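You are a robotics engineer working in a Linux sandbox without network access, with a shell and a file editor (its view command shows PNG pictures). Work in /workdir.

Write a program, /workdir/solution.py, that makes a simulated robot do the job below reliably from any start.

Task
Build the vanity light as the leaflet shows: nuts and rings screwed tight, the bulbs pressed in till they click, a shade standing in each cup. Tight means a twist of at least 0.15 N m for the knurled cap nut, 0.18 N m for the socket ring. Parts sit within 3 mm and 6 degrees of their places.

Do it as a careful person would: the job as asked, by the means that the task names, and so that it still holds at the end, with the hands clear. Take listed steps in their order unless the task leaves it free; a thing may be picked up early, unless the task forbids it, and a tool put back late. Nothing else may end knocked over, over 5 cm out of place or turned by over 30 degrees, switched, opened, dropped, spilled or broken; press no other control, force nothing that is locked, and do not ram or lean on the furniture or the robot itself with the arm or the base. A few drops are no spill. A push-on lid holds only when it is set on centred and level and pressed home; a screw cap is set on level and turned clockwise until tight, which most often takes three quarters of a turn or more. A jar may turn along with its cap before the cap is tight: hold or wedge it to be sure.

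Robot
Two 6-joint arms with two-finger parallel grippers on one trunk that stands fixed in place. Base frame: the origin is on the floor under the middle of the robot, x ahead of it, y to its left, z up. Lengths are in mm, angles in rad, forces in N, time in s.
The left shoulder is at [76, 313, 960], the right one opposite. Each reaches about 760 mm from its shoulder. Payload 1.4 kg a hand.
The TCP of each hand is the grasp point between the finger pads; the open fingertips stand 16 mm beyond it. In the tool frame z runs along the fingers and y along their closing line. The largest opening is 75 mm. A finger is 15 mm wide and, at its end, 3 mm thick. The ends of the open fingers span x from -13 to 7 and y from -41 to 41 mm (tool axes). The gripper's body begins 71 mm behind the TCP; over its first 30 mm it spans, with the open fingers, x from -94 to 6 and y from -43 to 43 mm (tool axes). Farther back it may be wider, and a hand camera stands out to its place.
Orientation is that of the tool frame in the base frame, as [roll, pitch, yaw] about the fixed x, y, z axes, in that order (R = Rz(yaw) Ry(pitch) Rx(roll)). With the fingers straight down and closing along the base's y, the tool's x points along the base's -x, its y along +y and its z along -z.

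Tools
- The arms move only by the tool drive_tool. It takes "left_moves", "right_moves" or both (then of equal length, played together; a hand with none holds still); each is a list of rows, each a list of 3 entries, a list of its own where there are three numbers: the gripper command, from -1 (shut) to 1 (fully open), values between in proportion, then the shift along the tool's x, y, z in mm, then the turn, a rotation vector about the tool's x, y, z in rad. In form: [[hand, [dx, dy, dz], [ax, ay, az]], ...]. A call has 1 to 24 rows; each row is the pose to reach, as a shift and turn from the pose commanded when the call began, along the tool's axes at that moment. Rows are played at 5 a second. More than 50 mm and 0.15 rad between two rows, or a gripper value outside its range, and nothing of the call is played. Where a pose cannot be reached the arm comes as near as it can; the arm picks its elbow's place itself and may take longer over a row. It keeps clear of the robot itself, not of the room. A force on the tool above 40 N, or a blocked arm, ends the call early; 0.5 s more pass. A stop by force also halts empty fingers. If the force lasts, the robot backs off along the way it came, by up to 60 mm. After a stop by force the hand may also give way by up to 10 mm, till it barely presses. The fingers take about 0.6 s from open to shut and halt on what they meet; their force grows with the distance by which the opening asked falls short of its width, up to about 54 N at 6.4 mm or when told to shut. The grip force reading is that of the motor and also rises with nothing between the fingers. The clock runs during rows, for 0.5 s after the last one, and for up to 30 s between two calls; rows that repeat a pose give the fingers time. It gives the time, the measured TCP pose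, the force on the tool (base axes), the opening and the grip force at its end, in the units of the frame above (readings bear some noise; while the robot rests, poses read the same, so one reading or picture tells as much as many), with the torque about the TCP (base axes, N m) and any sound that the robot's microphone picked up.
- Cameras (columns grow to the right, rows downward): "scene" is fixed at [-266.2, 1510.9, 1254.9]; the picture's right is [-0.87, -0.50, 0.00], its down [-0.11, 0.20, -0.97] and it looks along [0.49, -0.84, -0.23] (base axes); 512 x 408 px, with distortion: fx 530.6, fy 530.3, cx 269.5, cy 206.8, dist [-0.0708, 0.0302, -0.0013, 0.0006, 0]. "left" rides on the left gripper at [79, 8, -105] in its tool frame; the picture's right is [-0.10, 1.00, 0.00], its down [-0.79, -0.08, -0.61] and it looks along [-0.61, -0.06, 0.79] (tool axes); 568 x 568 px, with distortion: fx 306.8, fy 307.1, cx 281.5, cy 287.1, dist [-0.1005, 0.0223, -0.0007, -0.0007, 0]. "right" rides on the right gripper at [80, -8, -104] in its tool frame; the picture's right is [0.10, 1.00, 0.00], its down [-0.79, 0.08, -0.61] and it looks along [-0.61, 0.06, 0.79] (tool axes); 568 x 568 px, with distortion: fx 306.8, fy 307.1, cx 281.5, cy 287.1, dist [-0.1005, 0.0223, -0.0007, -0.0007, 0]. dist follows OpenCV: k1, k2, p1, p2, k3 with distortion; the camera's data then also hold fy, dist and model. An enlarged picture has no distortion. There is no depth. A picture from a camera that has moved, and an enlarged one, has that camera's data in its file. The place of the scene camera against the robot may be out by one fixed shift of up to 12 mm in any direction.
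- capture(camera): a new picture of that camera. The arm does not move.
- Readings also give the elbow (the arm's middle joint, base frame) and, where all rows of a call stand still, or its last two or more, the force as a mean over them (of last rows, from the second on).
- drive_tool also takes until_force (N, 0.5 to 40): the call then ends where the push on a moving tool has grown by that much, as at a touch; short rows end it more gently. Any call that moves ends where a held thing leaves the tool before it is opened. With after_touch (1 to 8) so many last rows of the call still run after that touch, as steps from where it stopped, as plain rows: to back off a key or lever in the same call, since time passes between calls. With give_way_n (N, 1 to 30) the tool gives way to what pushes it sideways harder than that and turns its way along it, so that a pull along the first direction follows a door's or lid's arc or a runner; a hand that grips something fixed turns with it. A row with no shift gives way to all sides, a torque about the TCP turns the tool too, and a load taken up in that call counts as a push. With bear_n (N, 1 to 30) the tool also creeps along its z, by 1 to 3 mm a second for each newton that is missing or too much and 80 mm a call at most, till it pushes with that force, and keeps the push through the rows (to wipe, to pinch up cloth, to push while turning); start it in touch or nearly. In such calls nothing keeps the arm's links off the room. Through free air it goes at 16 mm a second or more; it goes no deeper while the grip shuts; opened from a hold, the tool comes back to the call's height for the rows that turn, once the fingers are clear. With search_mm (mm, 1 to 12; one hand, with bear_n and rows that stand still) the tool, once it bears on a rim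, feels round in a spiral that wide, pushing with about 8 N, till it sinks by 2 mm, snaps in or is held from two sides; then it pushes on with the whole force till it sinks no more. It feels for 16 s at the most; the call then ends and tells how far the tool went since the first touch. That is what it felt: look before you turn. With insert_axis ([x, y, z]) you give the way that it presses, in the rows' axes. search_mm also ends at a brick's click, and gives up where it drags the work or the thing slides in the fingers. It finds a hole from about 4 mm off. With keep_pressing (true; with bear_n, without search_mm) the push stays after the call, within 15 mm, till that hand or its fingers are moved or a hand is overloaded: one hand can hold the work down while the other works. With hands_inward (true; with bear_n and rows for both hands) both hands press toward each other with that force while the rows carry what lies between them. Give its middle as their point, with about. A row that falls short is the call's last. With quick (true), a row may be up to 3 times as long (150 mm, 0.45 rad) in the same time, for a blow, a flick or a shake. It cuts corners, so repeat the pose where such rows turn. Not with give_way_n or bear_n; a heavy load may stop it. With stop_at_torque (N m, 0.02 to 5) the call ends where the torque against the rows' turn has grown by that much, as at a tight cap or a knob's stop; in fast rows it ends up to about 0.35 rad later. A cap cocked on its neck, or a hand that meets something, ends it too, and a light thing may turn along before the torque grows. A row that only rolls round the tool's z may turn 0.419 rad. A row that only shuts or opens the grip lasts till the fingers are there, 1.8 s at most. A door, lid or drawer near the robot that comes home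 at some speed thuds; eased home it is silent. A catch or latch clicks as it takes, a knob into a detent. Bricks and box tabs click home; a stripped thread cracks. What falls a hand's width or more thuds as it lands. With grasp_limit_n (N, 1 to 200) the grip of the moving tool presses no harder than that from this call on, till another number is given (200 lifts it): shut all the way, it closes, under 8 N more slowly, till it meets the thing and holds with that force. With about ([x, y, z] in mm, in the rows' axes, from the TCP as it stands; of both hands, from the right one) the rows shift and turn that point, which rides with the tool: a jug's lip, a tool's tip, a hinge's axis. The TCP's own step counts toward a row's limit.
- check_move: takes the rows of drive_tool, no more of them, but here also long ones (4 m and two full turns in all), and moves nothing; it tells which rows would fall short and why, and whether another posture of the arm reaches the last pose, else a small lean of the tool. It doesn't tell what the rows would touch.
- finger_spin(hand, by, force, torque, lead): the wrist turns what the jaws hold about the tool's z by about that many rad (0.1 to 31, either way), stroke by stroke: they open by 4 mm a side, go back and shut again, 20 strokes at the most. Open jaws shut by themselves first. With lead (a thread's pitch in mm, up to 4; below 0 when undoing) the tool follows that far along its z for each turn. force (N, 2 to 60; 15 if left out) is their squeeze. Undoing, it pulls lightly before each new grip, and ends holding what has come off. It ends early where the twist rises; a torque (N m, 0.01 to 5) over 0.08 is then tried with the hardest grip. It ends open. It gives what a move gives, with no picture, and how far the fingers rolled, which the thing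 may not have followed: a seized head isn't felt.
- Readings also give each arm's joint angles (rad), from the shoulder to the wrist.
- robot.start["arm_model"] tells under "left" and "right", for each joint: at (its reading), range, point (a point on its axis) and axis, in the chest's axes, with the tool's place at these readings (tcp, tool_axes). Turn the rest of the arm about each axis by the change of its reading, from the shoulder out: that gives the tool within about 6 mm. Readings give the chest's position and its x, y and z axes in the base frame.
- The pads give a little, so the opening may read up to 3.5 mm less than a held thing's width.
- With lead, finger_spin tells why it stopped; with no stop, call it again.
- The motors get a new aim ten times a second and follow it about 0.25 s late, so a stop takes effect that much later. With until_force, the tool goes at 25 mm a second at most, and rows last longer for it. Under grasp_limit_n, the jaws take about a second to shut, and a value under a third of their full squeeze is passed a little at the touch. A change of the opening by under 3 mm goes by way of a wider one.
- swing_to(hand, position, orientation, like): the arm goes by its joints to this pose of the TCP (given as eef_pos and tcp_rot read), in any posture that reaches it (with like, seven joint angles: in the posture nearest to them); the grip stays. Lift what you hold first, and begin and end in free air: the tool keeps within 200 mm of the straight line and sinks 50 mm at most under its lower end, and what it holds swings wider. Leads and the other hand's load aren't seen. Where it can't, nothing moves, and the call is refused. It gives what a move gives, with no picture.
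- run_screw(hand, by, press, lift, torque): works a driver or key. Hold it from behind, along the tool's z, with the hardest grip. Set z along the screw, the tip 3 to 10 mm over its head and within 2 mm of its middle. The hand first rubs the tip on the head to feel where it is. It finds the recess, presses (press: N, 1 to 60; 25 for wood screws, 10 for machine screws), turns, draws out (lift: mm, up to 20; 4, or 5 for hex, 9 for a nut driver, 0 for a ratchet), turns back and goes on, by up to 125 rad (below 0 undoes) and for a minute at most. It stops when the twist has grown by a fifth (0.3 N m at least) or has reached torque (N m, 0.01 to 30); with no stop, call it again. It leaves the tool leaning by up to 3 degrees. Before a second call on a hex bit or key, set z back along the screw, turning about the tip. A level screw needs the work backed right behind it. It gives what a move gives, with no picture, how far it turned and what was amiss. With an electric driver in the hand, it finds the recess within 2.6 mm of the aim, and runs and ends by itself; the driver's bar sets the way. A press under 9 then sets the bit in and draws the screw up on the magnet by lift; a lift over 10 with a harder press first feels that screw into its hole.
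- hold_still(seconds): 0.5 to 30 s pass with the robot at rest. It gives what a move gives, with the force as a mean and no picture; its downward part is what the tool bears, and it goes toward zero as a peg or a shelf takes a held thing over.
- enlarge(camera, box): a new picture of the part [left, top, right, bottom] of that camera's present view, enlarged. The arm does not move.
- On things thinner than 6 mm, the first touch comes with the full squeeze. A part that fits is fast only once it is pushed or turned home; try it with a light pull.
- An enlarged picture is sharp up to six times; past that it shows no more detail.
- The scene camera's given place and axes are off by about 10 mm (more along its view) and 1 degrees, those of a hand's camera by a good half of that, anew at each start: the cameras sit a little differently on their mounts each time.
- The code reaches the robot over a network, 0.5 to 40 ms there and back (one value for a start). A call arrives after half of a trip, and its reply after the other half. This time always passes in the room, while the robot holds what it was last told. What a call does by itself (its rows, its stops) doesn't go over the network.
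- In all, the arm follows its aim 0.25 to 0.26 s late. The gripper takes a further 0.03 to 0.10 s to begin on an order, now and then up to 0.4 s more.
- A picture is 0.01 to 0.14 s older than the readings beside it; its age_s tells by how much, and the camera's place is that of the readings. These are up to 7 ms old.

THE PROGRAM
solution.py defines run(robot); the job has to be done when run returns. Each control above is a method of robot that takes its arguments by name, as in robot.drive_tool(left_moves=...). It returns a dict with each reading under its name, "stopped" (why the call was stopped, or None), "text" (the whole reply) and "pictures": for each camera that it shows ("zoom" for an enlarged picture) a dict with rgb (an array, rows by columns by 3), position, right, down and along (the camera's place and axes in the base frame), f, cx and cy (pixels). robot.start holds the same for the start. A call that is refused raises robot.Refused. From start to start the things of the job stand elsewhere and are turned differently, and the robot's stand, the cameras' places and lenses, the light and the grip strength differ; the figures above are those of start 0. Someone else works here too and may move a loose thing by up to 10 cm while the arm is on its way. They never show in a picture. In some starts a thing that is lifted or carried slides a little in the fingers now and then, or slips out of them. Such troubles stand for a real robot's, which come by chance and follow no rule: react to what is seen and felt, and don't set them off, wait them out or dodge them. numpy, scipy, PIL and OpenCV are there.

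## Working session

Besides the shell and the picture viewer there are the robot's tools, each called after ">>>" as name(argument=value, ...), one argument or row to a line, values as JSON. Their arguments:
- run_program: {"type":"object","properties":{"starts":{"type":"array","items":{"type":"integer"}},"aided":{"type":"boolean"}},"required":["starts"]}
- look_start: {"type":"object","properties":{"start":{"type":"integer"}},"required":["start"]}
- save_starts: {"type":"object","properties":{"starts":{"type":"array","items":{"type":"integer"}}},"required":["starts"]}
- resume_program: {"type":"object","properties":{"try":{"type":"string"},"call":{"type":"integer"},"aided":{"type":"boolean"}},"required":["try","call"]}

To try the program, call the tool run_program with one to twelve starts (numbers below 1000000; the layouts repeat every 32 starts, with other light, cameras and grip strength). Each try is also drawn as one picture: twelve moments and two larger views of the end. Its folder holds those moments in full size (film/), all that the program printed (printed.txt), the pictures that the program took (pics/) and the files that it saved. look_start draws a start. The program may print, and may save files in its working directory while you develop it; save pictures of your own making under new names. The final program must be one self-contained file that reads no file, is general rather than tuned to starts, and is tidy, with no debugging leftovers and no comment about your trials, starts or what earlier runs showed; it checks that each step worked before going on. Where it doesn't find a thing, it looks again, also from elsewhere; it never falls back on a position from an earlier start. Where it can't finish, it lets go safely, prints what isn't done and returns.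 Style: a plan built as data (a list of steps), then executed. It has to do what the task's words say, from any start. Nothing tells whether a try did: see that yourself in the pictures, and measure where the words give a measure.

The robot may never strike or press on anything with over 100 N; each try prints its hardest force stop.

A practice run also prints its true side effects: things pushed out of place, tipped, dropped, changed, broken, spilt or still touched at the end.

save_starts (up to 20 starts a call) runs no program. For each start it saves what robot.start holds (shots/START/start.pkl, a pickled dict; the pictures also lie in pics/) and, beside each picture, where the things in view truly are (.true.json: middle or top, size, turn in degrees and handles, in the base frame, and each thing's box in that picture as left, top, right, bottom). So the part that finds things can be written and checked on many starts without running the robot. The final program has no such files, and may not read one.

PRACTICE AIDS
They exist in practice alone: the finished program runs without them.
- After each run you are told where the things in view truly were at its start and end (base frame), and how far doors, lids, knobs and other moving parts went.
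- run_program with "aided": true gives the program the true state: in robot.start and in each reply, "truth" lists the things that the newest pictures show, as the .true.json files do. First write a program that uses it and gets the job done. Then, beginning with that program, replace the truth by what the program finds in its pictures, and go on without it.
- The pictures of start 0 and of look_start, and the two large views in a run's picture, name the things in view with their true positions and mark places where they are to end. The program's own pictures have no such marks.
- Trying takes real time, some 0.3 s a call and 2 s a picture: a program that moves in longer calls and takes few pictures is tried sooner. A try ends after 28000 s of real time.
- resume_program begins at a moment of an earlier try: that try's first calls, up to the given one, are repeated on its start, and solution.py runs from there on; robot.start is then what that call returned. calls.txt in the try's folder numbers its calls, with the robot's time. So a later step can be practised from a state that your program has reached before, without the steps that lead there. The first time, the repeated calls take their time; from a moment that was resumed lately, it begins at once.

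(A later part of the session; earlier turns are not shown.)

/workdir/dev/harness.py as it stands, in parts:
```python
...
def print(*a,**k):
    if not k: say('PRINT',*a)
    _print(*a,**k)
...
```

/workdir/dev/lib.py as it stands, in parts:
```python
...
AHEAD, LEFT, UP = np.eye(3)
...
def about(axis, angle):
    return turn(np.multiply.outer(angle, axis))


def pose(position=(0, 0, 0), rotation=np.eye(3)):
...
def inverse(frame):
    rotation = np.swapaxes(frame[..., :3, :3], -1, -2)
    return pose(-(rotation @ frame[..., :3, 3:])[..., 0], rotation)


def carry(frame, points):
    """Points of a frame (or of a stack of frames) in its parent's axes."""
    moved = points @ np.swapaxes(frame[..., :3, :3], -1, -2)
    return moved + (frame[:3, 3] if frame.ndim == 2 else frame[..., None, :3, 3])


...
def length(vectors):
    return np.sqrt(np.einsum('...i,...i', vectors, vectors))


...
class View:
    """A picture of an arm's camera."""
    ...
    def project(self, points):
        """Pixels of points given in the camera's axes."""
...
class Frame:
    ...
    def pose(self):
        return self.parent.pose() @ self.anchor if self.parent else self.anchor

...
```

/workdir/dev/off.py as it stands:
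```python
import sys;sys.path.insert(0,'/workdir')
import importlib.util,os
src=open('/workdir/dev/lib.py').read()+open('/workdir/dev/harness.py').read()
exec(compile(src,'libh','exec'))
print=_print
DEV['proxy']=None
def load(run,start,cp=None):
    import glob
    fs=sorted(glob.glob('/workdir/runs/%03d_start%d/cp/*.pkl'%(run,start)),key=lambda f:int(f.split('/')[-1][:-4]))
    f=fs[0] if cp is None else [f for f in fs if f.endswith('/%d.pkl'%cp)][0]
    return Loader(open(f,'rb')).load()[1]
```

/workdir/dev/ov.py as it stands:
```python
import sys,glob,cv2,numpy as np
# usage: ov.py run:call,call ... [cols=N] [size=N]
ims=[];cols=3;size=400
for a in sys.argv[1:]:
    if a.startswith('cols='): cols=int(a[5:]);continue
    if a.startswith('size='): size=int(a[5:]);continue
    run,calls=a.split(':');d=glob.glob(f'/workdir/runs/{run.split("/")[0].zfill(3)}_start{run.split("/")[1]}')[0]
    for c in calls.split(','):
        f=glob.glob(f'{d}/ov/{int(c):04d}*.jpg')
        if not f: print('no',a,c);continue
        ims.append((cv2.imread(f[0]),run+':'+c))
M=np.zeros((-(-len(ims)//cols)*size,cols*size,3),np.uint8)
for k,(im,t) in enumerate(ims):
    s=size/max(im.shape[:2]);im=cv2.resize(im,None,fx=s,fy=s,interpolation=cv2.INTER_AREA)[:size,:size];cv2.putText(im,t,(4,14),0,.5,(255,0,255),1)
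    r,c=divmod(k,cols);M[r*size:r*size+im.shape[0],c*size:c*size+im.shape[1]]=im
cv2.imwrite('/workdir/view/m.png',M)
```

```bash
cd /workdir; W=200 dev/lg 29 10 570 606 "back" | tail -32; python3 dev/ov.py 29/10:572,606,650 size=560 cols=3
```

```text
 571 1279.3 mv l 14 at [526 26 871] asked [-204 289 -596 774 875 990] err [-0 11 -4 10 -5 3] [-1.7 0.4 -5.4] lag [-4 10 17 -25 16 8] F [1.0 -0.3 0.5] w 42.00
 571 1279.3 check_seat left ring(532,28,807) -110.0 62.6 68.5
 572 1279.3 see l zoom bas0.52 rin0.65
 572 1279.3 >> seat [1.22 0.34 4.3 ] TRUE [0 0] foot 63 tilt 0 yaw 84 BEL [0.1 108.8] 66.9
 573 1281.1 mv l 4 at [527 25 846] asked [-2 26 61 -101 7 -1] err [1 3 -12 14 -5 1] [0.2 -0.5 0.9] lag [-5 18 25 -29 16 -12] F [-0.9 1.1 2.3] w 42.00
 574 1285.0 mv l 16 at [536 35 849] asked [390 -55 139 -189 -1672 -1853] err [-1 -9 6 -25 7 9] [3.6 -1.2 4.2] lag [6 30 -25 40 -18 -20] F [-7.2 1.5 1.5] w 42.00
 574 1285.0 >> stroke left 1.92 0.08 [-0.82 0.02 -0.58] 
 576 1294.0 >> turned 1.92 0.00 31.50 16.90 -2.20 [0.26 -3.9 2.07] 
 578 1303.2 >> turned 3.84 0.02 32.10 23.00 -1.32 [0.1 -1.38 -1.55] 
 580 1312.5 >> turned 5.76 0.05 32.00 22.70 -0.08 [0 -1.78 -2.31] 
 582 1321.7 >> turned 7.68 0.02 31.70 17.10 0.34 [0.03 -1.9 -0.85] 
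 584 1330.9 >> turned 9.60 0.04 31.80 22.30 -0.76 [0.06 -1.85 0.75] 
 586 1339.9 >> turned 11.52 -0.01 31.50 17.20 -0.98 [0.08 -1.02 -0.48] 
 588 1349.1 >> turned 13.44 0.03 32.10 22.00 0.04 [-0.16 -0.49 -1.83] 
 590 1358.3 >> turned 15.36 0.03 31.70 22.50 0.63 [-0.19 -0.42 -1.54] 
 592 1367.5 >> turned 17.28 0.02 31.70 23.20 1.60 [0.11 -0.69 -2.02] 
 594 1376.8 >> turned 19.20 0.03 31.70 22.40 1.30 [-0.1 -1.31 -0.29] 
 596 1386.0 >> turned 21.12 0.03 31.80 20.80 -0.82 [0.4 -5.01 1.49] 
 598 1395.2 >> turned 23.04 0.26 31.90 26.40 1.21 [-0.19 -0.14 -1.19] 
 599 1400.3 tighten left 0.08
 600 1401.2 grip l (0 200) 31.00 58.30
 601 1402.1 mv l 1 at [530 28 839] asked [3 -7 20 -21 -26 -26] err [1 3 -15 12 24 17] [3.3 2 4.7] lag [3 -30 28 -27 -35 -28] F [3.2 -4.8 -0.5] w 31.00
 601 1402.1 >> tighten 0.05 
 602 1403.0 mv l 1 at [530 28 839] asked [2 -22 57 -67 -40 -60] err [-0 1 -7 1 33 22] [3.5 2.3 4.7] lag [5 -28 20 -16 -44 -33] F [4.7 -6.5 0.4] w 30.90
 602 1403.0 >> tighten 0.39 
 605 1408.1 mv l 4 at [528 26 876] asked [1 -38 -54 91 -1 -2] err [3 3 -3 1 -0 -2] [1.2 1.4 -0.6] lag [1 -30 -16 14 -11 -9] F [-0.1 -0.8 -2.2] w 41.70
 605 1408.1 check_seat left ring(532,29,802) -110.0 62.6 62.6
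 606 1408.1 see l zoom bas0.51 rin0.58
 606 1408.1 >> seat [0.22 0.09 3.28] TRUE [0 0] foot 63 tilt 0 yaw 84 BEL [-0.1 109.8] 65.9
 606 1408.1 TROUBLE in check_seat the ring does not sit in its place
 606 1408.1 PRINT screw tight the ring at -110 mm: the ring does not sit in its place
 606 1408.1 withdraw left
```

View /workdir/view/m.png

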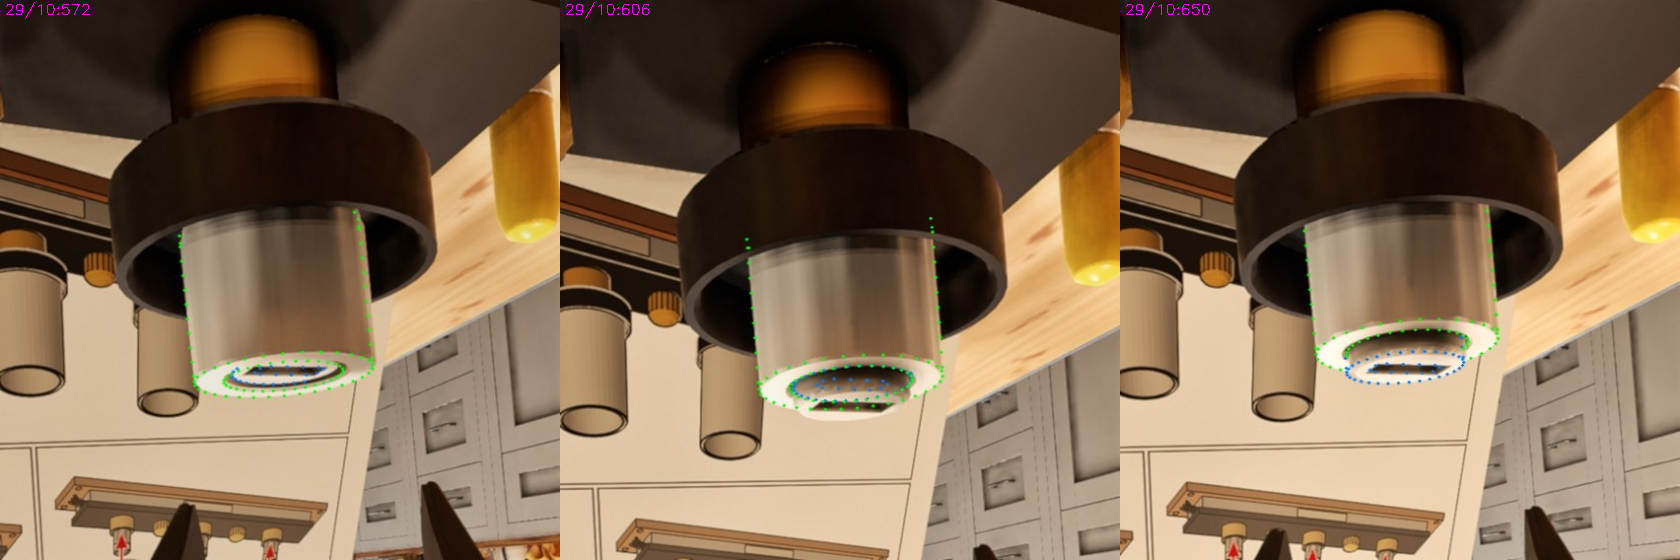

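```bash
cd /workdir; grep -a "STEP 9\|PRINT" runs/029_start14/log.txt | cut -c1-120; n=$(grep -a "STEP 9" runs/029_start14/log.txt | awk '{print $1}'); W=200 dev/lg 29 14 $n $((n+12)) | tail -18
```

```text
 446 1021.1 PRINT put on the sleeve at -110 mm: the sleeve is stuck on its way down
 549 1206.7 STEP 9 put on the cup at +0 mm
 556 1219.3 PRINT put on the cup at +0 mm: the cup is not where it should be
 604 1297.4 PRINT put on the cup at +0 mm: the cup is not where it should be
 652 1377.8 PRINT put on the cup at +0 mm: the cup is not where it should be
 700 1458.8 PRINT put on the cup at +0 mm: the cup is not where it should be
 704 1467.1 PRINT END False 1467.10 cpu 94
 551 1215.4 mv l 17 at [735 245 889] asked [-462 1227 -993 -1048 -769 73] err [-3 -7 12 -2 6 1] [-0.9 -1.2 -0.5] lag [-2 28 -31 -13 -17 10] F [-9.7 -1.5 1.3] w 72.80
 551 1215.4 check_around left 
 552 1215.4 see l wide bas0.40 sha0.60 sha0.43 cup0.49
 553 1217.3 mv l 4 at [732 248 790] asked [2 155 71 -230 -6 -1] err [2 -9 29 -4 1 -4] [-3.9 1.2 -4.7] lag [3 30 -16 -11 -12 -7] F [-11.1 -1.2 3.4] w 72.80
 554 1217.3 see l zoom cup0.71
 555 1219.3 mv l 5 at [739 245 766] asked [-2 113 -94 -44 -1 6] err [-3 -16 17 -11 2 7] [0.6 -1.7 5.3] lag [-2 37 -36 -4 -13 4] F [-8.6 -0.9 3.3] w 72.80
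 556 1219.3 see l zoom cup0.07
 556 1219.3 see l zoom cup0.11
 556 1219.3 TROUBLE in pick the cup is not where it should be
 556 1219.3 PRINT put on the cup at +0 mm: the cup is not where it should be
 556 1219.3 withdraw left
 557 1220.2 grip l (86.8,) 72.80 0.00
 558 1222.9 mv l 10 at [741 248 896] asked [1 -228 -36 265 -1 -1] err [4 -14 17 -23 0 -1] [1.8 2.6 5.9] lag [1 -13 -36 38 -11 -10] F [3.7 -0.2 -1.6] w 72.80
 559 1227.1 mv l 17 at [297 449 1023] asked [454 -1200 971 1091 770 -67] err [3 -15 5 5 -2 -14] [-3 -0.5 2.7] lag [1 -12 8 10 13 3] F [3.4 1.5 1.9] w 72.80
 559 1227.1 withdraw right
 560 1228.0 grip r (59.5,) 59.80 0.00
 560 1228.0 take_stock 
 561 1231.9 mv l 15 at [444 24 1010] asked [-1183 513 -561 -273 154 675] err [-6 -10 14 -5 1 4] [-3.4 -1.3 0.2] lag [2 31 -33 -10 10 7] F [-4.4 4.0 -3.3] w 72.80
```

```bash
cd /workdir; python3 dev/ov.py 29/14:552,554,556 size=560 cols=3; cat dev/src/c_vision.py dev/src/d_belief.py
```

```text
# --------------------------------------------------------------------------
# Pictures: fitting a known shape to the edges in one view
# --------------------------------------------------------------------------

Outline = namedtuple('Outline', 'points pixels normals motion')
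Sighting = namedtuple('Sighting', 'pose information gradient quality count')


class View:
    """A picture of an arm's camera."""

    def __init__(self, picture, arm):
        self.arm = arm
        self.rgb = np.asarray(picture['rgb'], np.uint8)
        self.size = np.array(self.rgb.shape[1::-1])
        self.focal = np.array([picture['f'], picture.get('fy', picture['f'])])
        self.centre = np.array([picture['cx'], picture['cy']])
        self.distortion = np.array(picture.get('dist', np.zeros(5)), float)
        self.fields = {}

    def project(self, points):
        """Pixels of points given in the camera's axes."""
        depth = np.maximum(points[..., 2], 1)
        x, y = points[..., 0] / depth, points[..., 1] / depth
        k1, k2, p1, p2, _ = self.distortion
        square = np.minimum(x * x + y * y, 3)
        gain = 1 + square * (k1 + k2 * square)
        bent = [x * gain + 2 * p1 * x * y + p2 * (square + 2 * x * x),
                y * gain + 2 * p2 * x * y + p1 * (square + 2 * y * y)]
        return np.stack(bent, -1) * self.focal + self.centre

    def contains(self, points, margin=5):
        pixels = self.project(points)
        return (points[..., 2] > 25) & ((pixels > margin) & (pixels < self.size - 1 - margin)).all(-1)

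    def indices(self, pixels):
        column, row = np.moveaxis(np.clip(pixels + 0.5, 0, self.size - 1).astype(int), -1, 0)
        return row, column

    def yellow(self, points):
        """How much more green than blue the picture has at these points."""
        colours = np.log(self.rgb[self.indices(self.project(points))] + 10.0)
        return colours[..., 1] - colours[..., 2]

    def field(self, blur):
        """Edge direction at each pixel as a double angle; clear edges have length 127."""
        level = max(0, round(2 * np.log2(blur)))
        if level not in self.fields:
            blur = 2 ** (level / 2)
            image = cv2.GaussianBlur(self.rgb.astype(np.float32), (0, 0), blur) * np.float32(blur / 8)
            across, down = cv2.Sobel(image, -1, 1, 0), cv2.Sobel(image, -1, 0, 1)
            xx, xy, yy = (np.einsum('ijk,ijk->ij', a, b) for a, b in ((across, across), (across, down), (down, down)))
            self.fields[level] = (np.dstack([xx - yy, 2 * xy]) * (127 / (xx + yy + 50))[..., None]).astype(np.int8)
        return self.fields[level]

    def agreement(self, pixels, normals, blur):
        """From -1 to 1: how well the picture's edges run across these normals."""
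        found = self.field(blur)[self.indices(pixels)]
        x, y = normals[..., 0], normals[..., 1]
        return (found[..., 0] * (x * x - y * y) + found[..., 1] * (2 * x * y)) / 127

    def nearest_edges(self, outline, reach):
        """Offset along each normal to the likeliest edge, and that edge's contrast."""
        steps = np.arange(-reach - 2.5, reach + 2.51, 0.5)
        normals = outline.normals[:, None]
        probes = outline.pixels[:, None] + steps[:, None] * normals
        profile = np.mean([cv2.remap(self.rgb, np.float32(probes + side * normals[..., ::-1] * [-1, 1]), None,
                                     cv2.INTER_LINEAR, borderMode=cv2.BORDER_REPLICATE)
                           for side in (-1.5, -0.5, 0.5, 1.5)], 0)
        profile = cv2.GaussianBlur(profile, (7, 1), 1.4)[:, 3:-3]
        slope = length(profile[:, 2:] - profile[:, :-2])
        middle, steps = slope[:, 1:-1], steps[5:-5]
        peaks = (middle >= slope[:, :-2]) & (middle > slope[:, 2:])
        merit = peaks * middle / (middle + 15) * np.exp(-0.5 * (steps / (0.6 * reach)) ** 2)
        rows, best = np.arange(len(merit)), merit.argmax(1)
        before, peak, after = (slope[rows, best + i] for i in range(3))
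        offsets = steps[best] + 0.25 * (before - after) / np.minimum(before - 2 * peak + after, -1e-6)
        found = merit[rows, best] > 0
        return np.where(found, offsets, 0), peak * found

    def outline(self, shape, seen, blockers):
        """The visible edges of a shape whose pose in the camera's axes is `seen`.

        `motion` tells how far each edge moves along its normal for a twist of the shape.
        """
        eye = inverse(seen)[:3, 3]
        points, tangents = shape.edges(eye)
        shown = self.contains(carry(seen, points))
        points, tangents = points[shown], tangents[shown]
        shown = ~shape.hides(points, eye)
        for other, from_camera in blockers:
            shown &= ~other.hides(carry(from_camera @ seen, points), from_camera[:3, 3])
        points, tangents = points[shown], tangents[shown]
        pixels = self.project(carry(seen, points))
        slopes = np.stack([self.project(carry(seen, points + 0.01 * axis)) - pixels for axis in np.eye(3)], -1) / 0.01
        normals = unit(np.einsum('nij,nj->ni', slopes, tangents))[:, ::-1] * [-1, 1]
        shift = np.einsum('ni,nij->nj', normals, slopes)
        return Outline(points, pixels, normals, np.c_[shift, np.cross(points, shift)])


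FEWEST_EDGES = 16


def search_coarsely(view, shape, seen, spread, blockers, budget):
    """Tries ever finer grids of poses within three times the spread's columns."""
    while True:
        outline = view.outline(shape, seen, blockers)
        if len(outline.points) < FEWEST_EDGES:
            return seen
        spread = spread @ np.linalg.svd(outline.motion @ spread, full_matrices=False)[2].T
        sizes = np.percentile(np.abs(outline.motion @ spread), 92, axis=0) + 1e-9
        if sizes.max() < 1:
            return seen
        step = 2.0
        while np.prod(2 * np.round(3 * sizes / step) + 1) > budget:
            step *= 1.15
        counts = np.round(3 * sizes / step)
        grid = np.stack(np.meshgrid(*[np.arange(-n, n + 1) for n in counts]), -1).reshape(-1, 6) * step / sizes
        grid = grid[length(grid) < 3.6]
        few = slice(None, None, len(outline.points) // 130 + 1)
        trials = seen @ twisted(grid @ spread.T)
        merit = np.concatenate([
            view.agreement(view.project(carry(some, outline.points[few])), outline.normals[few], step / 2).mean(1)
            for some in np.array_split(trials, len(trials) // 1000 + 1)])
        seen = trials[np.argmax(merit - 0.006 * length(grid) ** 2)]
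        spread = spread * np.minimum(0.7, 0.33 * step / sizes)


def track(view, shape, expected, covariance, blockers, budget=5000):
    """The pose near the expected one that fits the picture best; None if too little shows."""
    covariance = covariance + 1e-10 * np.eye(6)
    seen = search_coarsely(view, shape, expected, np.linalg.cholesky(covariance), blockers, budget)
    for reach in (4, 3, 3, 2, 2):
        outline = view.outline(shape, seen, blockers)
        count = len(outline.points)
        if count < FEWEST_EDGES:
            return None
        offsets, contrast = view.nearest_edges(outline, reach)
        noise = 0.3 + 0.06 * np.median(length(outline.motion[:, :3]))
        trust = contrast / (contrast + 12) / noise ** 2 / np.sqrt(count)
        pull = twist_of(inverse(seen) @ expected)
        step = np.zeros(6)
        for _ in range(4):
            weights = trust / (1 + ((offsets - outline.motion @ step) / (noise + reach / 8)) ** 2)
            information = outline.motion.T @ (outline.motion * weights[:, None])
            gradient = outline.motion.T @ (weights * offsets)
            step = np.linalg.solve(np.eye(6) + covariance @ information, covariance @ gradient + pull)
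        seen = seen @ twisted(step)
    missed = offsets - outline.motion @ step
    on_edge = view.agreement(outline.pixels + offsets[:, None] * outline.normals, outline.normals, 1)
    quality = np.mean(on_edge * (np.abs(missed) < 0.5 + 2 * noise) * (contrast > 0))
    return Sighting(seen, information, gradient - information @ step, quality, count)


# --------------------------------------------------------------------------
# What is believed: a Kalman filter over the poses of things and the arms' errors
# --------------------------------------------------------------------------

class Belief:
    def __init__(self):
        self.covariance = np.zeros((0, 0))
        self.members = []

    def enrol(self, member, size):
        """Adds unknowns that belong to a member and returns their place."""
        known = len(self.covariance)
        self.covariance = np.pad(self.covariance, (0, size))
        self.members.append(member)
        return slice(known, known + size)

    def renew(self, block, covariance, keep=0.0):
        """Forgets what was known about a block, but for the part to keep."""
        self.covariance[block] *= keep
        self.covariance[:, block] *= keep
        self.covariance[block, block] += (1 - keep ** 2) * covariance

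    def relation(self, camera, thing):
        """A thing's pose in a camera's axes, and how its twist depends on the unknowns."""
        sensitivity = adjoint(inverse(thing.pose())) @ (thing.sensitivity() - camera.sensitivity())
        return inverse(camera.pose()) @ thing.pose(), sensitivity

    def learn(self, camera, thing, sighting):
        taken = np.zeros(len(self.covariance))
        for _ in range(3):
            expected, sensitivity = self.relation(camera, thing)
            shared = self.covariance @ sensitivity.T
            gain = shared @ np.linalg.inv(np.eye(6) + sighting.information @ sensitivity @ shared)
            surprise = twist_of(inverse(expected) @ sighting.pose) + sensitivity @ taken
            step = gain @ (sighting.information @ surprise + sighting.gradient) - taken
            for member in self.members:
                member.absorb(step[member.block])
            taken += step
        self.covariance -= gain @ sighting.information @ shared.T
        self.covariance = (self.covariance + self.covariance.T) / 2


class Frame:
    """An uncertain pose that stands in the room or rides on a parent."""

    def __init__(self, belief, where, spread, parent=None, axes=None):
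        self.belief = belief
        self.block = belief.enrol(self, 6)
        self.put(where, spread, parent, axes)

    def put(self, where, spread, parent=None, axes=None):
        """Sets the pose anew; the spread is that of a twist in `axes`, upright ones by default."""
        self.parent = parent
        self.anchor = inverse(parent.pose()) @ where if parent else where
        self.belief.renew(self.block, np.zeros((6, 6)))
        self.loosen(spread, axes)

    def loosen(self, spread, axes=None):
        where = self.pose()
        root = adjoint(inverse(where) @ (pose(where[:3, 3]) if axes is None else axes)) * spread
        self.belief.covariance[self.block, self.block] += root @ root.T

    def spin(self, angle):
        """Turns the frame about its own z."""
        spin = pose(rotation=about(UP, angle))
        self.anchor, change, covariance = self.anchor @ spin, adjoint(inverse(spin)), self.belief.covariance
        covariance[self.block] = change @ covariance[self.block]
        covariance[:, self.block] = covariance[:, self.block] @ change.T

    def pose(self):
        return self.parent.pose() @ self.anchor if self.parent else self.anchor

    def sensitivity(self):
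        """The twist in the room for a unit change of each unknown."""
        result = self.parent.sensitivity() if self.parent else np.zeros((6, len(self.belief.covariance)))
        result[:, self.block] += adjoint(self.pose())
        return result

    def absorb(self, step):
        self.anchor = self.anchor @ twisted(step)


def on_table(shift, yaw=0.002):
    """The spread of a thing that rests on a level surface."""
    return np.array([shift, shift, 0.1, 0.002, 0.002, yaw])


class Thing(Frame):
    def __init__(self, belief, kind, where, spread, parent=None):
        super().__init__(belief, where, spread, parent)
        self.kind, self.shape = kind, SHAPES[kind]
        self.radius = BOUNDS[kind][1]
        self.fitted, self.examined, self.clicked, self.came_from = False, False, False, None

    def middle(self):
        return carry(self.pose(), BOUNDS[self.kind][0])
```

View /workdir/view/m.png

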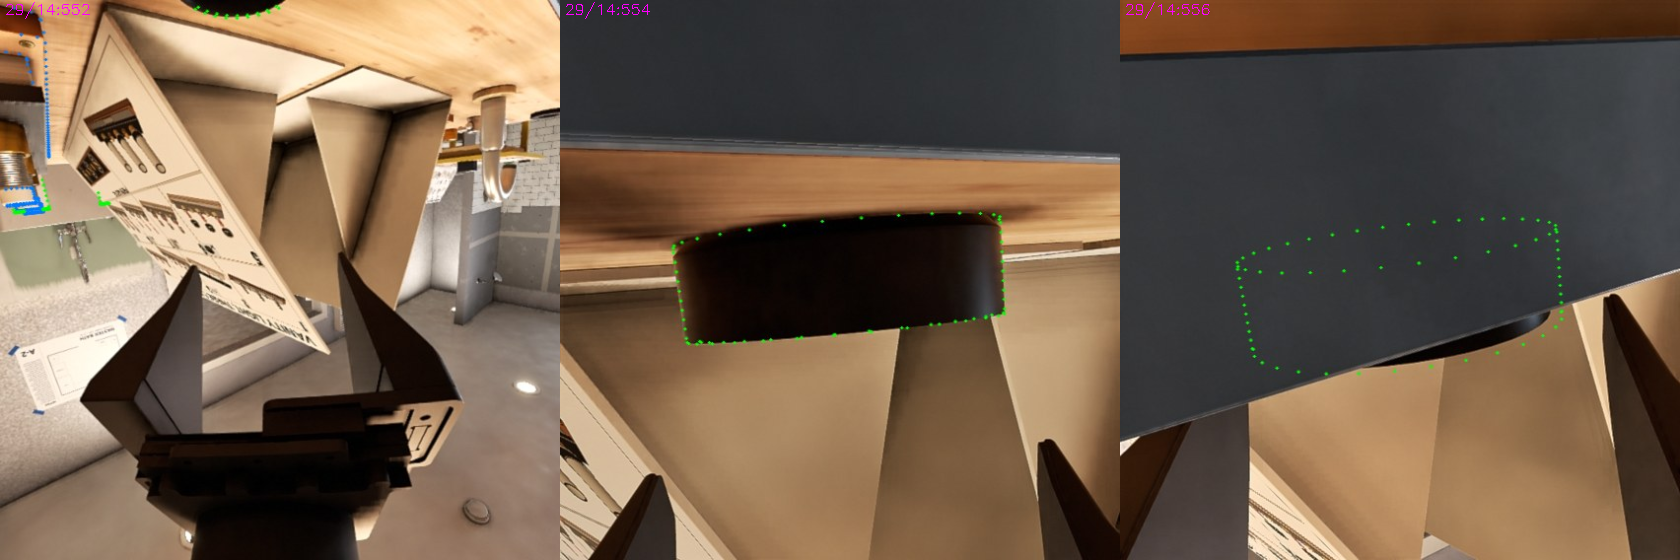

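```bash
cd /workdir; ls runs/029_start14/film; python3 - <<'E'
from PIL import Image
a=Image.open('runs/029_start14/film.png');print(a.size)
import glob
f=sorted(glob.glob('runs/029_start14/film/*'))
im=Image.open(f[-2]);print(im.size,f[-2])
im.save('view/m.png')
E
cat dev/src/b_shapes.py | sed -n 120,255p
```

```text
00_0s.png
01_40s.png
02_112s.png
03_161s.png
04_227s.png
05_361s.png
06_499s.png
07_768s.png
08_898s.png
09_1052s.png
10_1305s.png
11_1467s.png
(1280, 1000)
(640, 400) runs/029_start14/film/10_1305s.png
        return np.vstack(points), np.vstack(tangents)

    def skin(self):
        """Points all over the shape's outside."""
        return np.vstack([self.points] + [self.edges(1e4 * way)[0][len(self.points):] for way in (AHEAD, LEFT)])

    def bounds(self):
        """Middle and radius of a ball around the shape."""
        skin = self.skin()
        middle = (skin.min(0) + skin.max(0)) / 2
        return middle, length(np.vstack([skin] + [solid.corners for solid in self.solids]) - middle).max()

    def distance(self, points):
        return np.min([solid.distance(points) for solid in self.solids], 0)

    def hides(self, points, eye):
        return np.any([solid.hides(points, eye) for solid in self.solids], 0)


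SOCKETS, STUDS = (-110.0, 0.0, 110.0), (-55.0, 55.0)
PAN_TOP, STUD_TOP, SOCKET_TOP = 29.1, 49.5, 91.4
BAR_THICKNESS, SLEEVE_HEIGHT, CUP_FLOOR, TONGUE = 8.8, 19.7, 3.8, 12.3


def base_shape():
    base = Shape().box(182, 34, 0, 11.4, (36, 10, 2)).box(159.7, 24.45, 11.4, PAN_TOP, (36, 8, 3))
    for x in SOCKETS:
        base.solid(Tube(10.45, PAN_TOP, SOCKET_TOP, at=(x, 0)))
        base.wall(10.4, PAN_TOP, 57, x, 8).wall(10.45, 81, SOCKET_TOP, x, 6)
        base.circle(10.45, SOCKET_TOP, x).circle(10.45, 81, x, 20)
        for side in (-1, 1):
            base.line((x - 6.2, side * 2.7, SOCKET_TOP), (x + 6.2, side * 2.7, SOCKET_TOP), 4)
            base.line((x + side * 6.2, -2.7, SOCKET_TOP), (x + side * 6.2, 2.7, SOCKET_TOP), 2)
    for x in STUDS:
        base.solid(Tube(2.85, PAN_TOP, STUD_TOP, at=(x, 0))).wall(2.85, PAN_TOP, STUD_TOP, x, 8)
    return base


def bar_shape():
    bar = Shape().box(165, 28, 0, BAR_THICKNESS, (36, 10, 2))
    for x in SOCKETS:
        bar.circle(11.2, BAR_THICKNESS, x)
    for x in STUDS:
        bar.circle(3.8, BAR_THICKNESS, x, 10)
    return bar


def bulb_shape():
    bulb = Shape().box(6.35, 2.3, 0.15, TONGUE, (6, 3, 7)).solid(Tube(7.8, TONGUE, 45.9))
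    bulb.circle(7.93, TONGUE, count=20).circle(7.7, 21, count=20).wall(7.93, TONGUE, 21, count=4)
    return bulb.wall(7.64, 21, 45.9).dome(7.64, 45.9, 7.4)


def table_shape():
    """The table top; its origin is the middle of the near edge."""
    table = Shape().solid(Hull(corners_of((0, -340, -45), (900, 340, 0))))
    return table.line((0, -330, 0), (0, 330, 0), 120).line((0, 340, 0), (500, 340, 0), 30).line(
        (0, -340, 0), (500, -340, 0), 30)


def leaflet_shape(side):
    """One half of the leaflet on its stand; its origin is the lower corner."""
    profile = [(0, 0), (150, 280), (450, 280), (450, 0)]
    half = Shape().solid(Hull([(x, y, z) for x, z in profile for y in (0, -side * 240)]))
    return half.line((0, 0, 0), (107, 0, 200), 40).line((0, 0, 1), (0, -side * 80, 1), 24)


def fingers_shape():
    """The outline of the open fingers as their own camera sees it, in tool axes."""
    fingers = Shape()
    corners = np.array([(-36.2, 0, -26), (-16, 0, 4.6), (-5.5, 0, 16), (7, 0, 16), (7, 2.3, 16), (7, 7.1, -10.6), (7, 13.3, -26)])
    for side in (-1, 1):
        outline = (corners + 37.5 * LEFT) * [1, side, 1]
        for start, end, count in zip(outline, outline[1:], (14, 6, 4, 1, 16, 8)):
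            fingers.line(start, end, count)
    return fingers.solid(Tube(1, -80, -79))


SHAPES = {
    'fingers': fingers_shape(),
    'base': base_shape(),
    'table': table_shape(),
    'left leaflet': leaflet_shape(1),
    'right leaflet': leaflet_shape(-1),
    'rack': Shape().box(78, 14.9, 0, 12.8, (24, 8, 3)),
    'bar': bar_shape(),
    'nut': Shape().circle(9.9, 0).circle(11.15, 1.5).wall(11.3, 1.5, 14.1).solid(Tube(11.3, 1.5, 14.1)).dome(10.7, 14.1, 5.2),
    'sleeve': Shape().tube(14.9, 11.26, SLEEVE_HEIGHT),
    'cup': Shape().tube(28.45, 26.3, 15.85).circle(11.3, CUP_FLOOR).solid(Tube(28, 0, CUP_FLOOR, 11.3)),
    'ring': Shape().tube(16.15, 10.83, 25.6),
    'bulb': bulb_shape(),
    'shade': Shape().tube(24.54, 20.8, 84.6),
}
FOOT_RADIUS = {'nut': 11.4, 'sleeve': 14.9, 'cup': 28.5, 'ring': 16.2, 'bulb': 7.9, 'shade': 24.6}
TWO_WAY = ('sleeve', 'ring', 'shade')  # these look the same upside down
BOUNDS = {kind: shape.bounds() for kind, shape in SHAPES.items()}

# A finger in tool axes, level by level: z, x of its back edge, thickness.
FINGER = np.array([(16, -5, 3), (11, -10, 3.6), (5, -15, 4.8), (-2, -22, 6.6), (-10, -29, 9), (-19, -37, 12),
                   (-29, -45, 16), (-40, -59, 21), (-52, -88, 25), (-64, -95, 25)], float)
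FINGER_FRONT = 7.0
PINCH = np.array([-1.0, 0.0, 8.0])  # where the axis of a held part crosses the pads
FULL_OPENING = 75.0


def hand_balls():
    """Balls that fill a hand: x, y, z, radius, and the side of the finger they move with."""
    balls = []
    for z, back, thickness in FINGER:
        along = np.linspace(back, FINGER_FRONT, int((FINGER_FRONT - back) / 14) + 3)
        for side in (-1, 1):
            balls += [(x, side * thickness, z, 0, side) for x in along]
            balls += [(x, 0, z, 0, side) for x in (back, FINGER_FRONT)]
    balls += [(x, y, -83, 15, 0) for x in np.linspace(-82, -6, 5) for y in np.linspace(-31, 31, 4)]
    balls += [(-44, 0, z, 35, 0) for z in (-110, -140, -170)]
    balls += [(x, 0, -112, 7, 0) for x in (0, 15, 30, 45, 60)]
    return np.array(balls + [(81, 0, -108, 20, 0)], float)


HAND_BALLS = hand_balls()
SPARE_ROOM = np.clip(-HAND_BALLS[:, 2] / 25, 0, 3)  # the hand is known best at its fingertips


def hand_shape(opening):
    """The solids of a hand that can block a camera's view."""
    hand = Shape().solid(Hull(corners_of((-97, -46, -100), (9, 46, -62)))).solid(Tube(36, -240, -90, at=(-44, 0)))
    for side in (-1, 1):
        hand.solid(Hull([(x, side * (opening / 2 + y), z + 1.5) for z, back, thickness in FINGER[[0, 7, 9]]
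                         for x in (back - 2, FINGER_FRONT + 2) for y in (0.5, thickness + 2)]))
    return hand


# Balls along the forearm and wrist: their shares of the six joints' points, and the radius.
LINK_BALLS = np.array([(0, 0, 1 - share, share, 0, 0, 42) for share in np.linspace(0, 1, 6)]
                      + [(0, 0, 0, 0.5, 0.5, 0, 45), (0, 0, 0, 0, 1, 0, 45)])
BULKY_HAND = np.array([(-44, 0, -135, 55), (-75, 0, -65, 80), (-20, 0, -60, 75), (-5, 0, -5, 60), (75, 0, -105, 40)])
```

View /workdir/view/m.png

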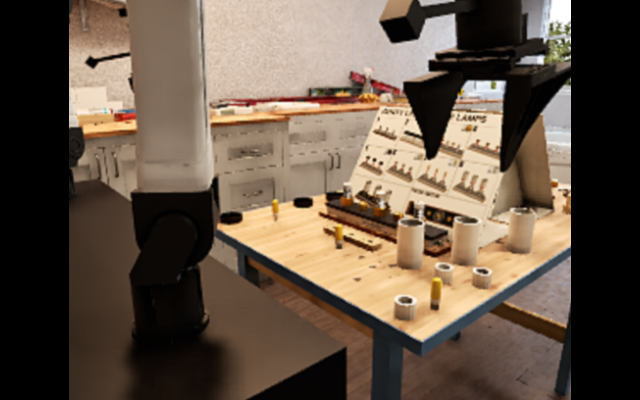

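```bash
cd /workdir; for s in 0 3 6 8 13; do echo == $s; awk '/STEP 18/{f=1} /STEP 21/{f=0} f' runs/029_start$s/log.txt | grep -aE "SPIN|dragged|entered|home|seat \[|STEP" | sed 's/\[ */[/g; s/  */ /g' | awk '/STEP/{printf "\n"} /SPIN/{printf "S(%s %s>%s) ",$4,$6,$8} /dragged/{printf "d "} /entered|home|seat/{for(i=1;i<=NF;i++) if($i=="yaw") printf "%s:%s ",$4,$(i+1)}' | cut -c1-330; echo; done
```

```text
== 0

seat:168 seat:-46 seat:-46 S(free 0>0) S(held 4>1) S(held -0>-0) d entered:-91 home:-91 seat:-91 
seat:168 seat:-91 S(104.55 >) S(104.70 >) S(90.56 >) d entered:-91 home:-91 seat:-91 
seat:168 S(free 7>7) S(held 7>8) S(held 7>7) d entered:81 d entered:84 home:82 seat:83 

== 3

seat:-64 seat:149 seat:-64 S(free 41>39) S(held 39>30) S(held 32>42) d entered:-132 d entered:-129 d entered:-136 d entered:-125 d entered:-139 d entered:-132 S(held 41>39) seat:-64 seat:-64 seat:-159 S(free 39>0) S(held 1>0) S(held 1>1) d entered:-91 home:-91 seat:-92 
seat:-64 seat:-64 S(134.59 >) S(114.06 >) S(89.55 >) d entered:-92 home:-92 seat:-92 
seat:-64 S(free 4>-5) S(held -5>-5) S(held -5>-3) d entered:-89 home:-88 seat:-87 

== 6

seat:138 seat:138 seat:-7 S(153.30 >) S(free -5>-3) S(held -3>-2) S(held -1>1) d entered:90 home:90 seat:90 
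seat:90 seat:-7 S(103.63 >) S(90.43 >) d entered:90 home:90 seat:90 
seat:-7 S(free -16>-6) S(held -7>-5) S(held -5>-5) d entered:-84 home:-84 seat:-84 

== 8

seat:-162 seat:-162 seat:157 S(4.41 >) S(free 1>0) S(held -2>-2) S(held -1>-1) S(free -0>0) S(free 11>-1) S(held 0>0) S(held 0>-0) d entered:-90 home:-90 seat:-90 
seat:-90 seat:-149 S(held 0>0) S(held 2>-7) d entered:95 seat:94 
seat:-90 S(-54.52 >) S(-88.66 >) d entered:-90 home:-90 seat:-90 

== 13

seat:-21 seat:-21 seat:118 S(free -2>-3) S(held -4>-5) S(held -4>6) d entered:-96 home:-96 seat:-96 
seat:-96 seat:118 S(free -1>1) S(held 1>2) S(held 1>1) d entered:88 home:89 seat:89 
seat:-96 S(118.98 >) S(118.18 >) S(89.97 >) d entered:-96 home:-96 seat:-96 
```

```bash
cd /workdir/dev; cat q3.py; ls ../runs/*/spin/*.pkl | wc -l; cat > q7.py <<'E'
from off import *
import glob
ims=[]
for f in sorted(glob.glob('/workdir/runs/029*/spin/*.pkl')):
    d=pickle.load(open(f,'rb'))
    if not d['held']: continue
    v=View(d['pic'],None);T=d['seen']@pose(rotation=about(UP,-np.radians(d['err'])))
    eye=inverse(T)[:3,3];az=np.degrees(np.arctan2(eye[0],eye[1]));el=np.degrees(np.arcsin((eye[2]-6)/length(eye-6*UP)))
    c=v.project(carry(T,np.array([0,0,8.])));s=int(v.focal[0]/length(eye)*13)
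    im=cv2.resize(cv2.getRectSubPix(v.rgb,(2*s,2*s),tuple(map(float,c))),(240,240),interpolation=cv2.INTER_CUBIC)
    cv2.putText(im,'%s az%.0f el%.0f e%.0f'%(f.split('start')[1].replace('/spin','')[:-4],(az+90)%180-90,el,d['err']),(2,12),0,0.42,(0,0,255),1)
    ims.append(im)
ims+= [0*ims[0]]*(-len(ims)%7)
cv2.imwrite('/workdir/view/m.png',np.vstack([np.hstack(ims[i:i+7]) for i in range(0,len(ims),7)])[...,::-1])
E
python3 q7.py
```

```text
exec(open('/workdir/dev/off.py').read())
import glob
D=[(f,pickle.load(open(f,'rb'))) for f in sorted(glob.glob('/workdir/runs/02[5-9]*/spin/*.pkl'))]
def name(f): return f.split('start')[1].replace('/spin','')[:-4]
if __name__=='__main__':
  tiles=[]
  for f,d in D:
    v=View(d['pic'],None);seen=d['seen']@pose(rotation=about(UP,-np.radians(d['err'])))
    hands=[(hand_shape(d['opening']),d['hand'])]
    cov=np.diag([0.3,0.3,0.3,0.005,0.005,0.06])**2
    fits=[track(v,SHAPES['bulb'],seen@pose(rotation=about(UP,a)),cov,hands,1) for a in np.radians(np.arange(-90,90,10))]
    eye=inverse(seen)[:3,3]
    print('%7s'%name(f),'H' if d['held'] else 'f','az%4d el%3d'%((np.degrees(np.arctan2(eye[1],eye[0]))+90)%180-90,np.degrees(np.arcsin(eye[2]/length(eye)))),' '.join('%2d'%(100*x.quality) for x in fits))
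    p=v.project(carry(seen,np.array([0,0,9.])));s=int(v.focal[0]*14/length(eye))
    im=cv2.resize(v.rgb[max(int(p[1])-s,0):int(p[1])+s,max(int(p[0])-s,0):int(p[0])+s],(160,160),interpolation=cv2.INTER_CUBIC)
    cv2.putText(im,name(f),(2,12),0,0.45,(255,0,255));tiles.append(im)
  while len(tiles)%8: tiles.append(tiles[0]*0)
  cv2.imwrite('/workdir/view/m.png',np.vstack([np.hstack(tiles[i:i+8]) for i in range(0,len(tiles),8)])[...,::-1])
98
```

View /workdir/view/m.png

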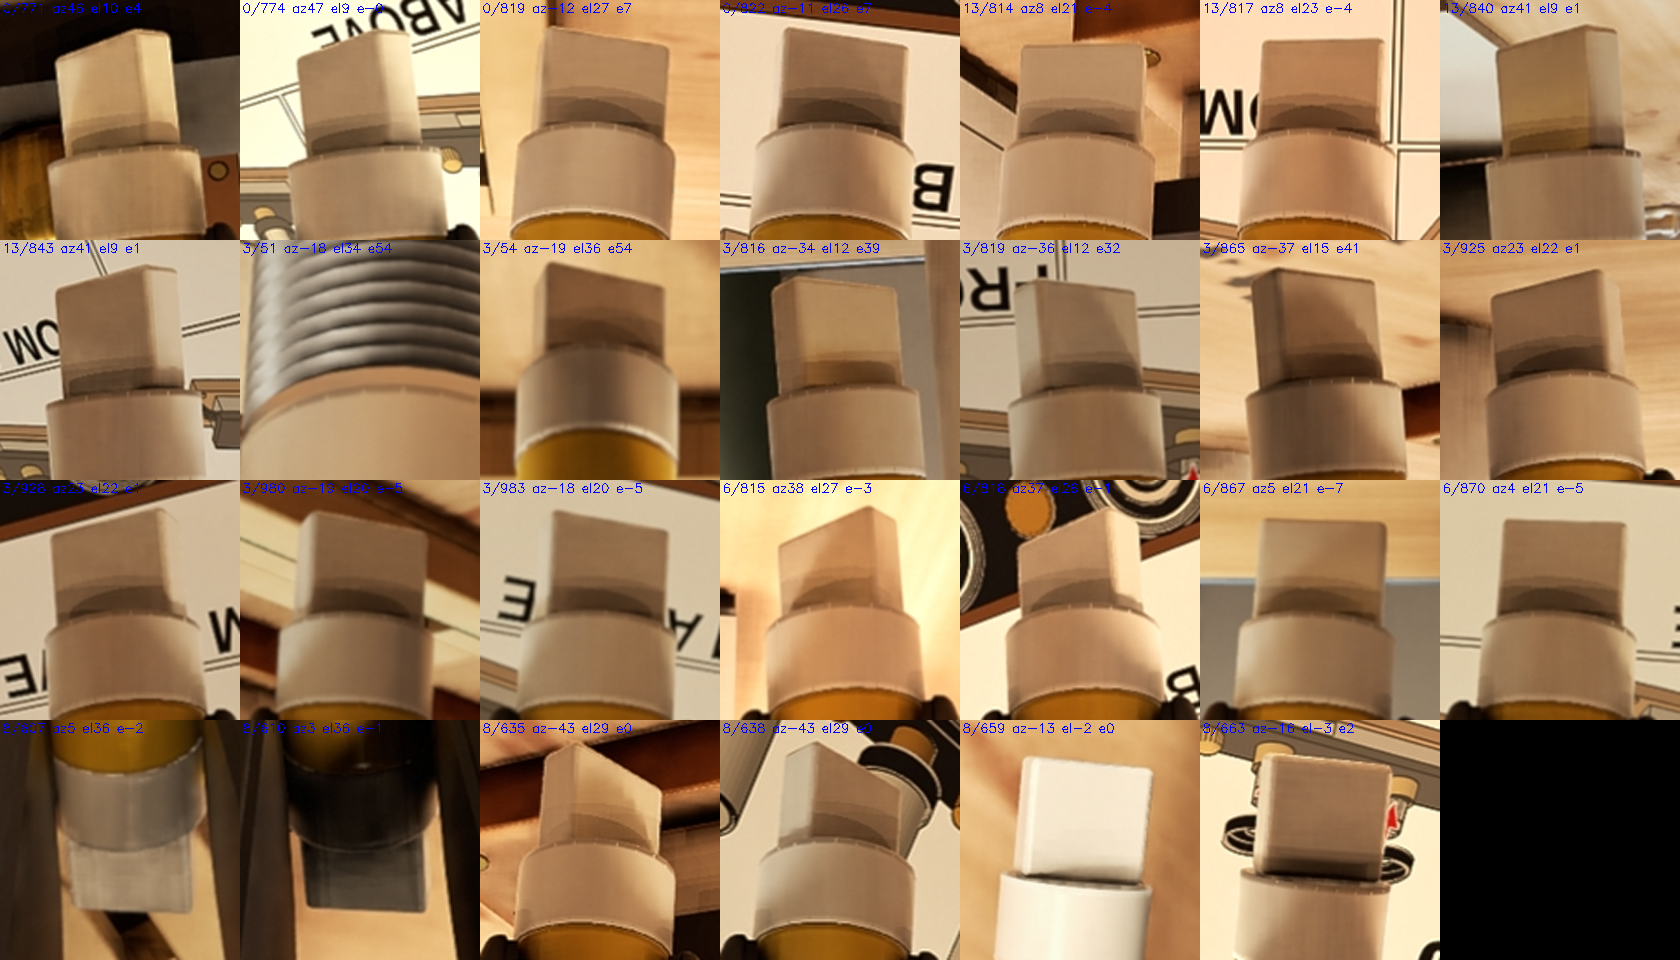

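```bash
cd /workdir; for s in 0 3 6 8 9 10 13 14; do echo -n "$s: "; grep -aE ">> tighten|STEP.*screw|>> turned|lost|left the" runs/029_start$s/log.txt | awk '/STEP/{printf " || "; n=0; t=0} /turned/{n++; last=$6; if(t) printf "/ ";t=0} />> tighten/{if(!t) printf "[%d:%s] ",n,last; t=1; printf "%s ",$5} /left the/{printf "SLIP "}' | cut -c1-520; echo; done
```

```text
0:  || SLIP [42:inf] 0.31 0.31 0.36  || [50:0.19] 0.08 0.23 0.28 0.30 0.34  || [13:0.37] 0.40  || [13:0.33] 0.17 0.37 SLIP / [14:inf] 0.32 0.48  || [17:0.17] 0.37 SLIP 

3: SLIP  || [40:0.28] 0.12 0.24 0.32 0.31 0.30 0.37  || SLIP [51:inf] 0.09 0.34  || [12:0.24] 0.18 0.25 0.29 0.31 0.37  || [12:0.19] 0.14 0.23 0.19 0.23 0.32 0.36  || SLIP [12:inf] 0.18 0.39 SLIP SLIP 

6:  || [22:0.22] 0.15 0.30 0.40  || SLIP [26:inf] 0.16 0.38  || SLIP [14:inf] 0.45 SLIP SLIP / [15:inf] 0.21 0.50  || [10:0.20] -0.06 0.17 0.22 0.22 0.27 0.28 0.30 0.38  || [10:0.23] 0.03 0.02 0.02 0.00 0.01 -0.02 0.01 0.00 0.01 -0.04 0.01 0.00 0.01 -0.04 0.02 0.01 -0.03 -0.01 -0.01 0.01 0.00 -0.04 0.04 0.03 0.00 0.01 -0.02 0.02 -0.01 -0.06 0.01 0.02 0.06 -0.01 0.01 0.02 0.00 0.01 0.01 0.03 0.01 0.05 0.04 0.03 0.04 0.03 0.04 0.00 0.00 -0.01 0.03 0.02 0.01 0.02 0.02 -0.02 -0.01 0.03 0.00 -0.02 -0.02 0.05 0.00 0.04 -0.0

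8:  || [27:0.14] 0.14 0.27 0.29 0.36  || [21:0.22] 0.19 0.35  || SLIP [13:inf] 0.22 0.27 0.45  || [19:0.29] 0.02 0.08 0.15 0.27 0.39  || [10:0.23] 0.24 0.34 

9:  || [48:0.19] 0.07 0.18 0.12 0.14 0.14 0.10 0.16 0.18 0.19 0.23 0.16 0.20 0.19 0.19 0.21 0.18 0.22 0.27 0.24 0.27 0.22 0.35  || [29:0.14] 0.07 0.27 0.34 

10: SLIP  || [31:0.19] 0.08 0.28 0.36  || [20:0.26] 0.15 0.25 0.33  || [11:0.32] 0.34  || [12:0.26] 0.05 0.39 / [13:0.19] 0.19 0.47 / [14:0.26] 0.20 0.59 / [15:0.14] 0.15 0.60 

13:  || [58:0.20] 0.09 0.21 0.21 0.31 0.09 0.21 0.25 SLIP SLIP / [59:inf] 0.09 0.26 0.34  || [24:0.24] 0.16 0.27 0.34 SLIP  || [13:0.23] 0.25 0.42  || SLIP [13:inf] 0.12 0.26 0.31 0.36  || [46:0.23] 0.32 0.31 0.38 SLIP 

14:  || [48:0.26] 0.06 0.18 0.24 0.24 0.30 0.35  || [61:0.25] 0.17 0.28 0.36 
```

```bash
cd /workdir; W=190 dev/lg 29 10 92 98 | tail -12; echo; W=170 dev/lg 29 14 425 446 | grep -v " mv \| see " | tail -24
```

```text
 94 162.1 fetch bar 0.0
 94 162.1 >> choice right 2.90 34.38 [25.34 -0 19.66] 
 94 162.1 pick right bar(338,-74,740) 
 95 170.2 mv r 11 at [343 -99 893] asked [449 -466 923 -527 401 413] err [0 -2 -9 4 -7 -1] [2.4 0.1 2.6] lag [4 -25 22 -19 18 12] F [3.9 1.5 -0.3] w 74.30
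 95 170.2 check_around right 
 96 170.2 see r wide bas0.73 cup0.67 cup0.59 cup0.58 sle0.72 sle0.68 sle0.71 nut0.80 nut0.64 bul0.78 bul0.69 bul0.62 bar0.86
 97 172.2 mv r 4 at [339 -100 797] asked [2 194 179 -367 6 -1] err [1 7 1 -1 -0 -3] [-1.6 -0.2 -2.5] lag [3 14 12 -14 11 -8] F [0.2 -0.7 3.0] w 74.30
 98 172.2 see r wide bar0.06
 98 172.2 see r wide bar0.08
 98 172.2 TROUBLE in pick the bar is not where it should be
 98 172.2 PRINT put on the bar at +0 mm: the bar is not where it should be
 98 172.2 withdraw right

 425 971.4 >> lowered 0 [1.67 -0.32 37.03] TRUE [-1 110] foot 75 tilt 8 yaw 2 BEL [1.4 109.4] 75.7
 426 974.3 >> lowered 0 [1.78 -0.26 35.82] TRUE [0 110] foot 75 tilt 8 yaw 2 BEL [1.5 109.5] 74.5
 428 978.9 >> lowered 0 [1.78 -0.42 35.28] TRUE [0 110] foot 75 tilt 8 yaw 2 BEL [1.4 109.3] 74.0
 430 983.7 >> lowered 0 [1.7 -0.48 35.42] TRUE [0 110] foot 75 tilt 8 yaw 2 BEL [1.4 109.3] 74.1
 432 988.3 >> lowered 0 [1.72 -0.25 35.14] TRUE [0 110] foot 74 tilt 8 yaw 2 BEL [1.4 109.5] 73.8
 434 993.0 >> lowered 0 [1.7 -1.14 35.14] TRUE [0 110] foot 74 tilt 8 yaw 2 BEL [1.2 108.6] 73.8
 436 997.6 >> lowered 0 [1.89 -0.49 35.23] TRUE [0 110] foot 74 tilt 7 yaw 2 BEL [1.6 109.2] 73.9
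 438 1002.3 >> lowered 0 [1.81 -0.3 34.71] TRUE [0 110] foot 74 tilt 7 yaw 2 BEL [1.5 109.4] 73.4
 440 1007.1 >> lowered 0 [1.95 -0.1 34.45] TRUE [0 110] foot 74 tilt 7 yaw 2 BEL [1.7 109.6] 73.1
 442 1011.8 >> lowered 0 [1.85 -0.21 34.46] TRUE [0 110] foot 74 tilt 7 yaw 2 BEL [1.6 109.5] 73.1
 444 1016.5 >> lowered 0 [1.87 -0.28 34.26] TRUE [0 110] foot 74 tilt 7 yaw 2 BEL [1.6 109.4] 72.9
 446 1021.1 TROUBLE in lower the sleeve is stuck on its way down
 446 1021.1 PRINT put on the sleeve at -110 mm: the sleeve is stuck on its way down
 446 1021.1 withdraw left
```

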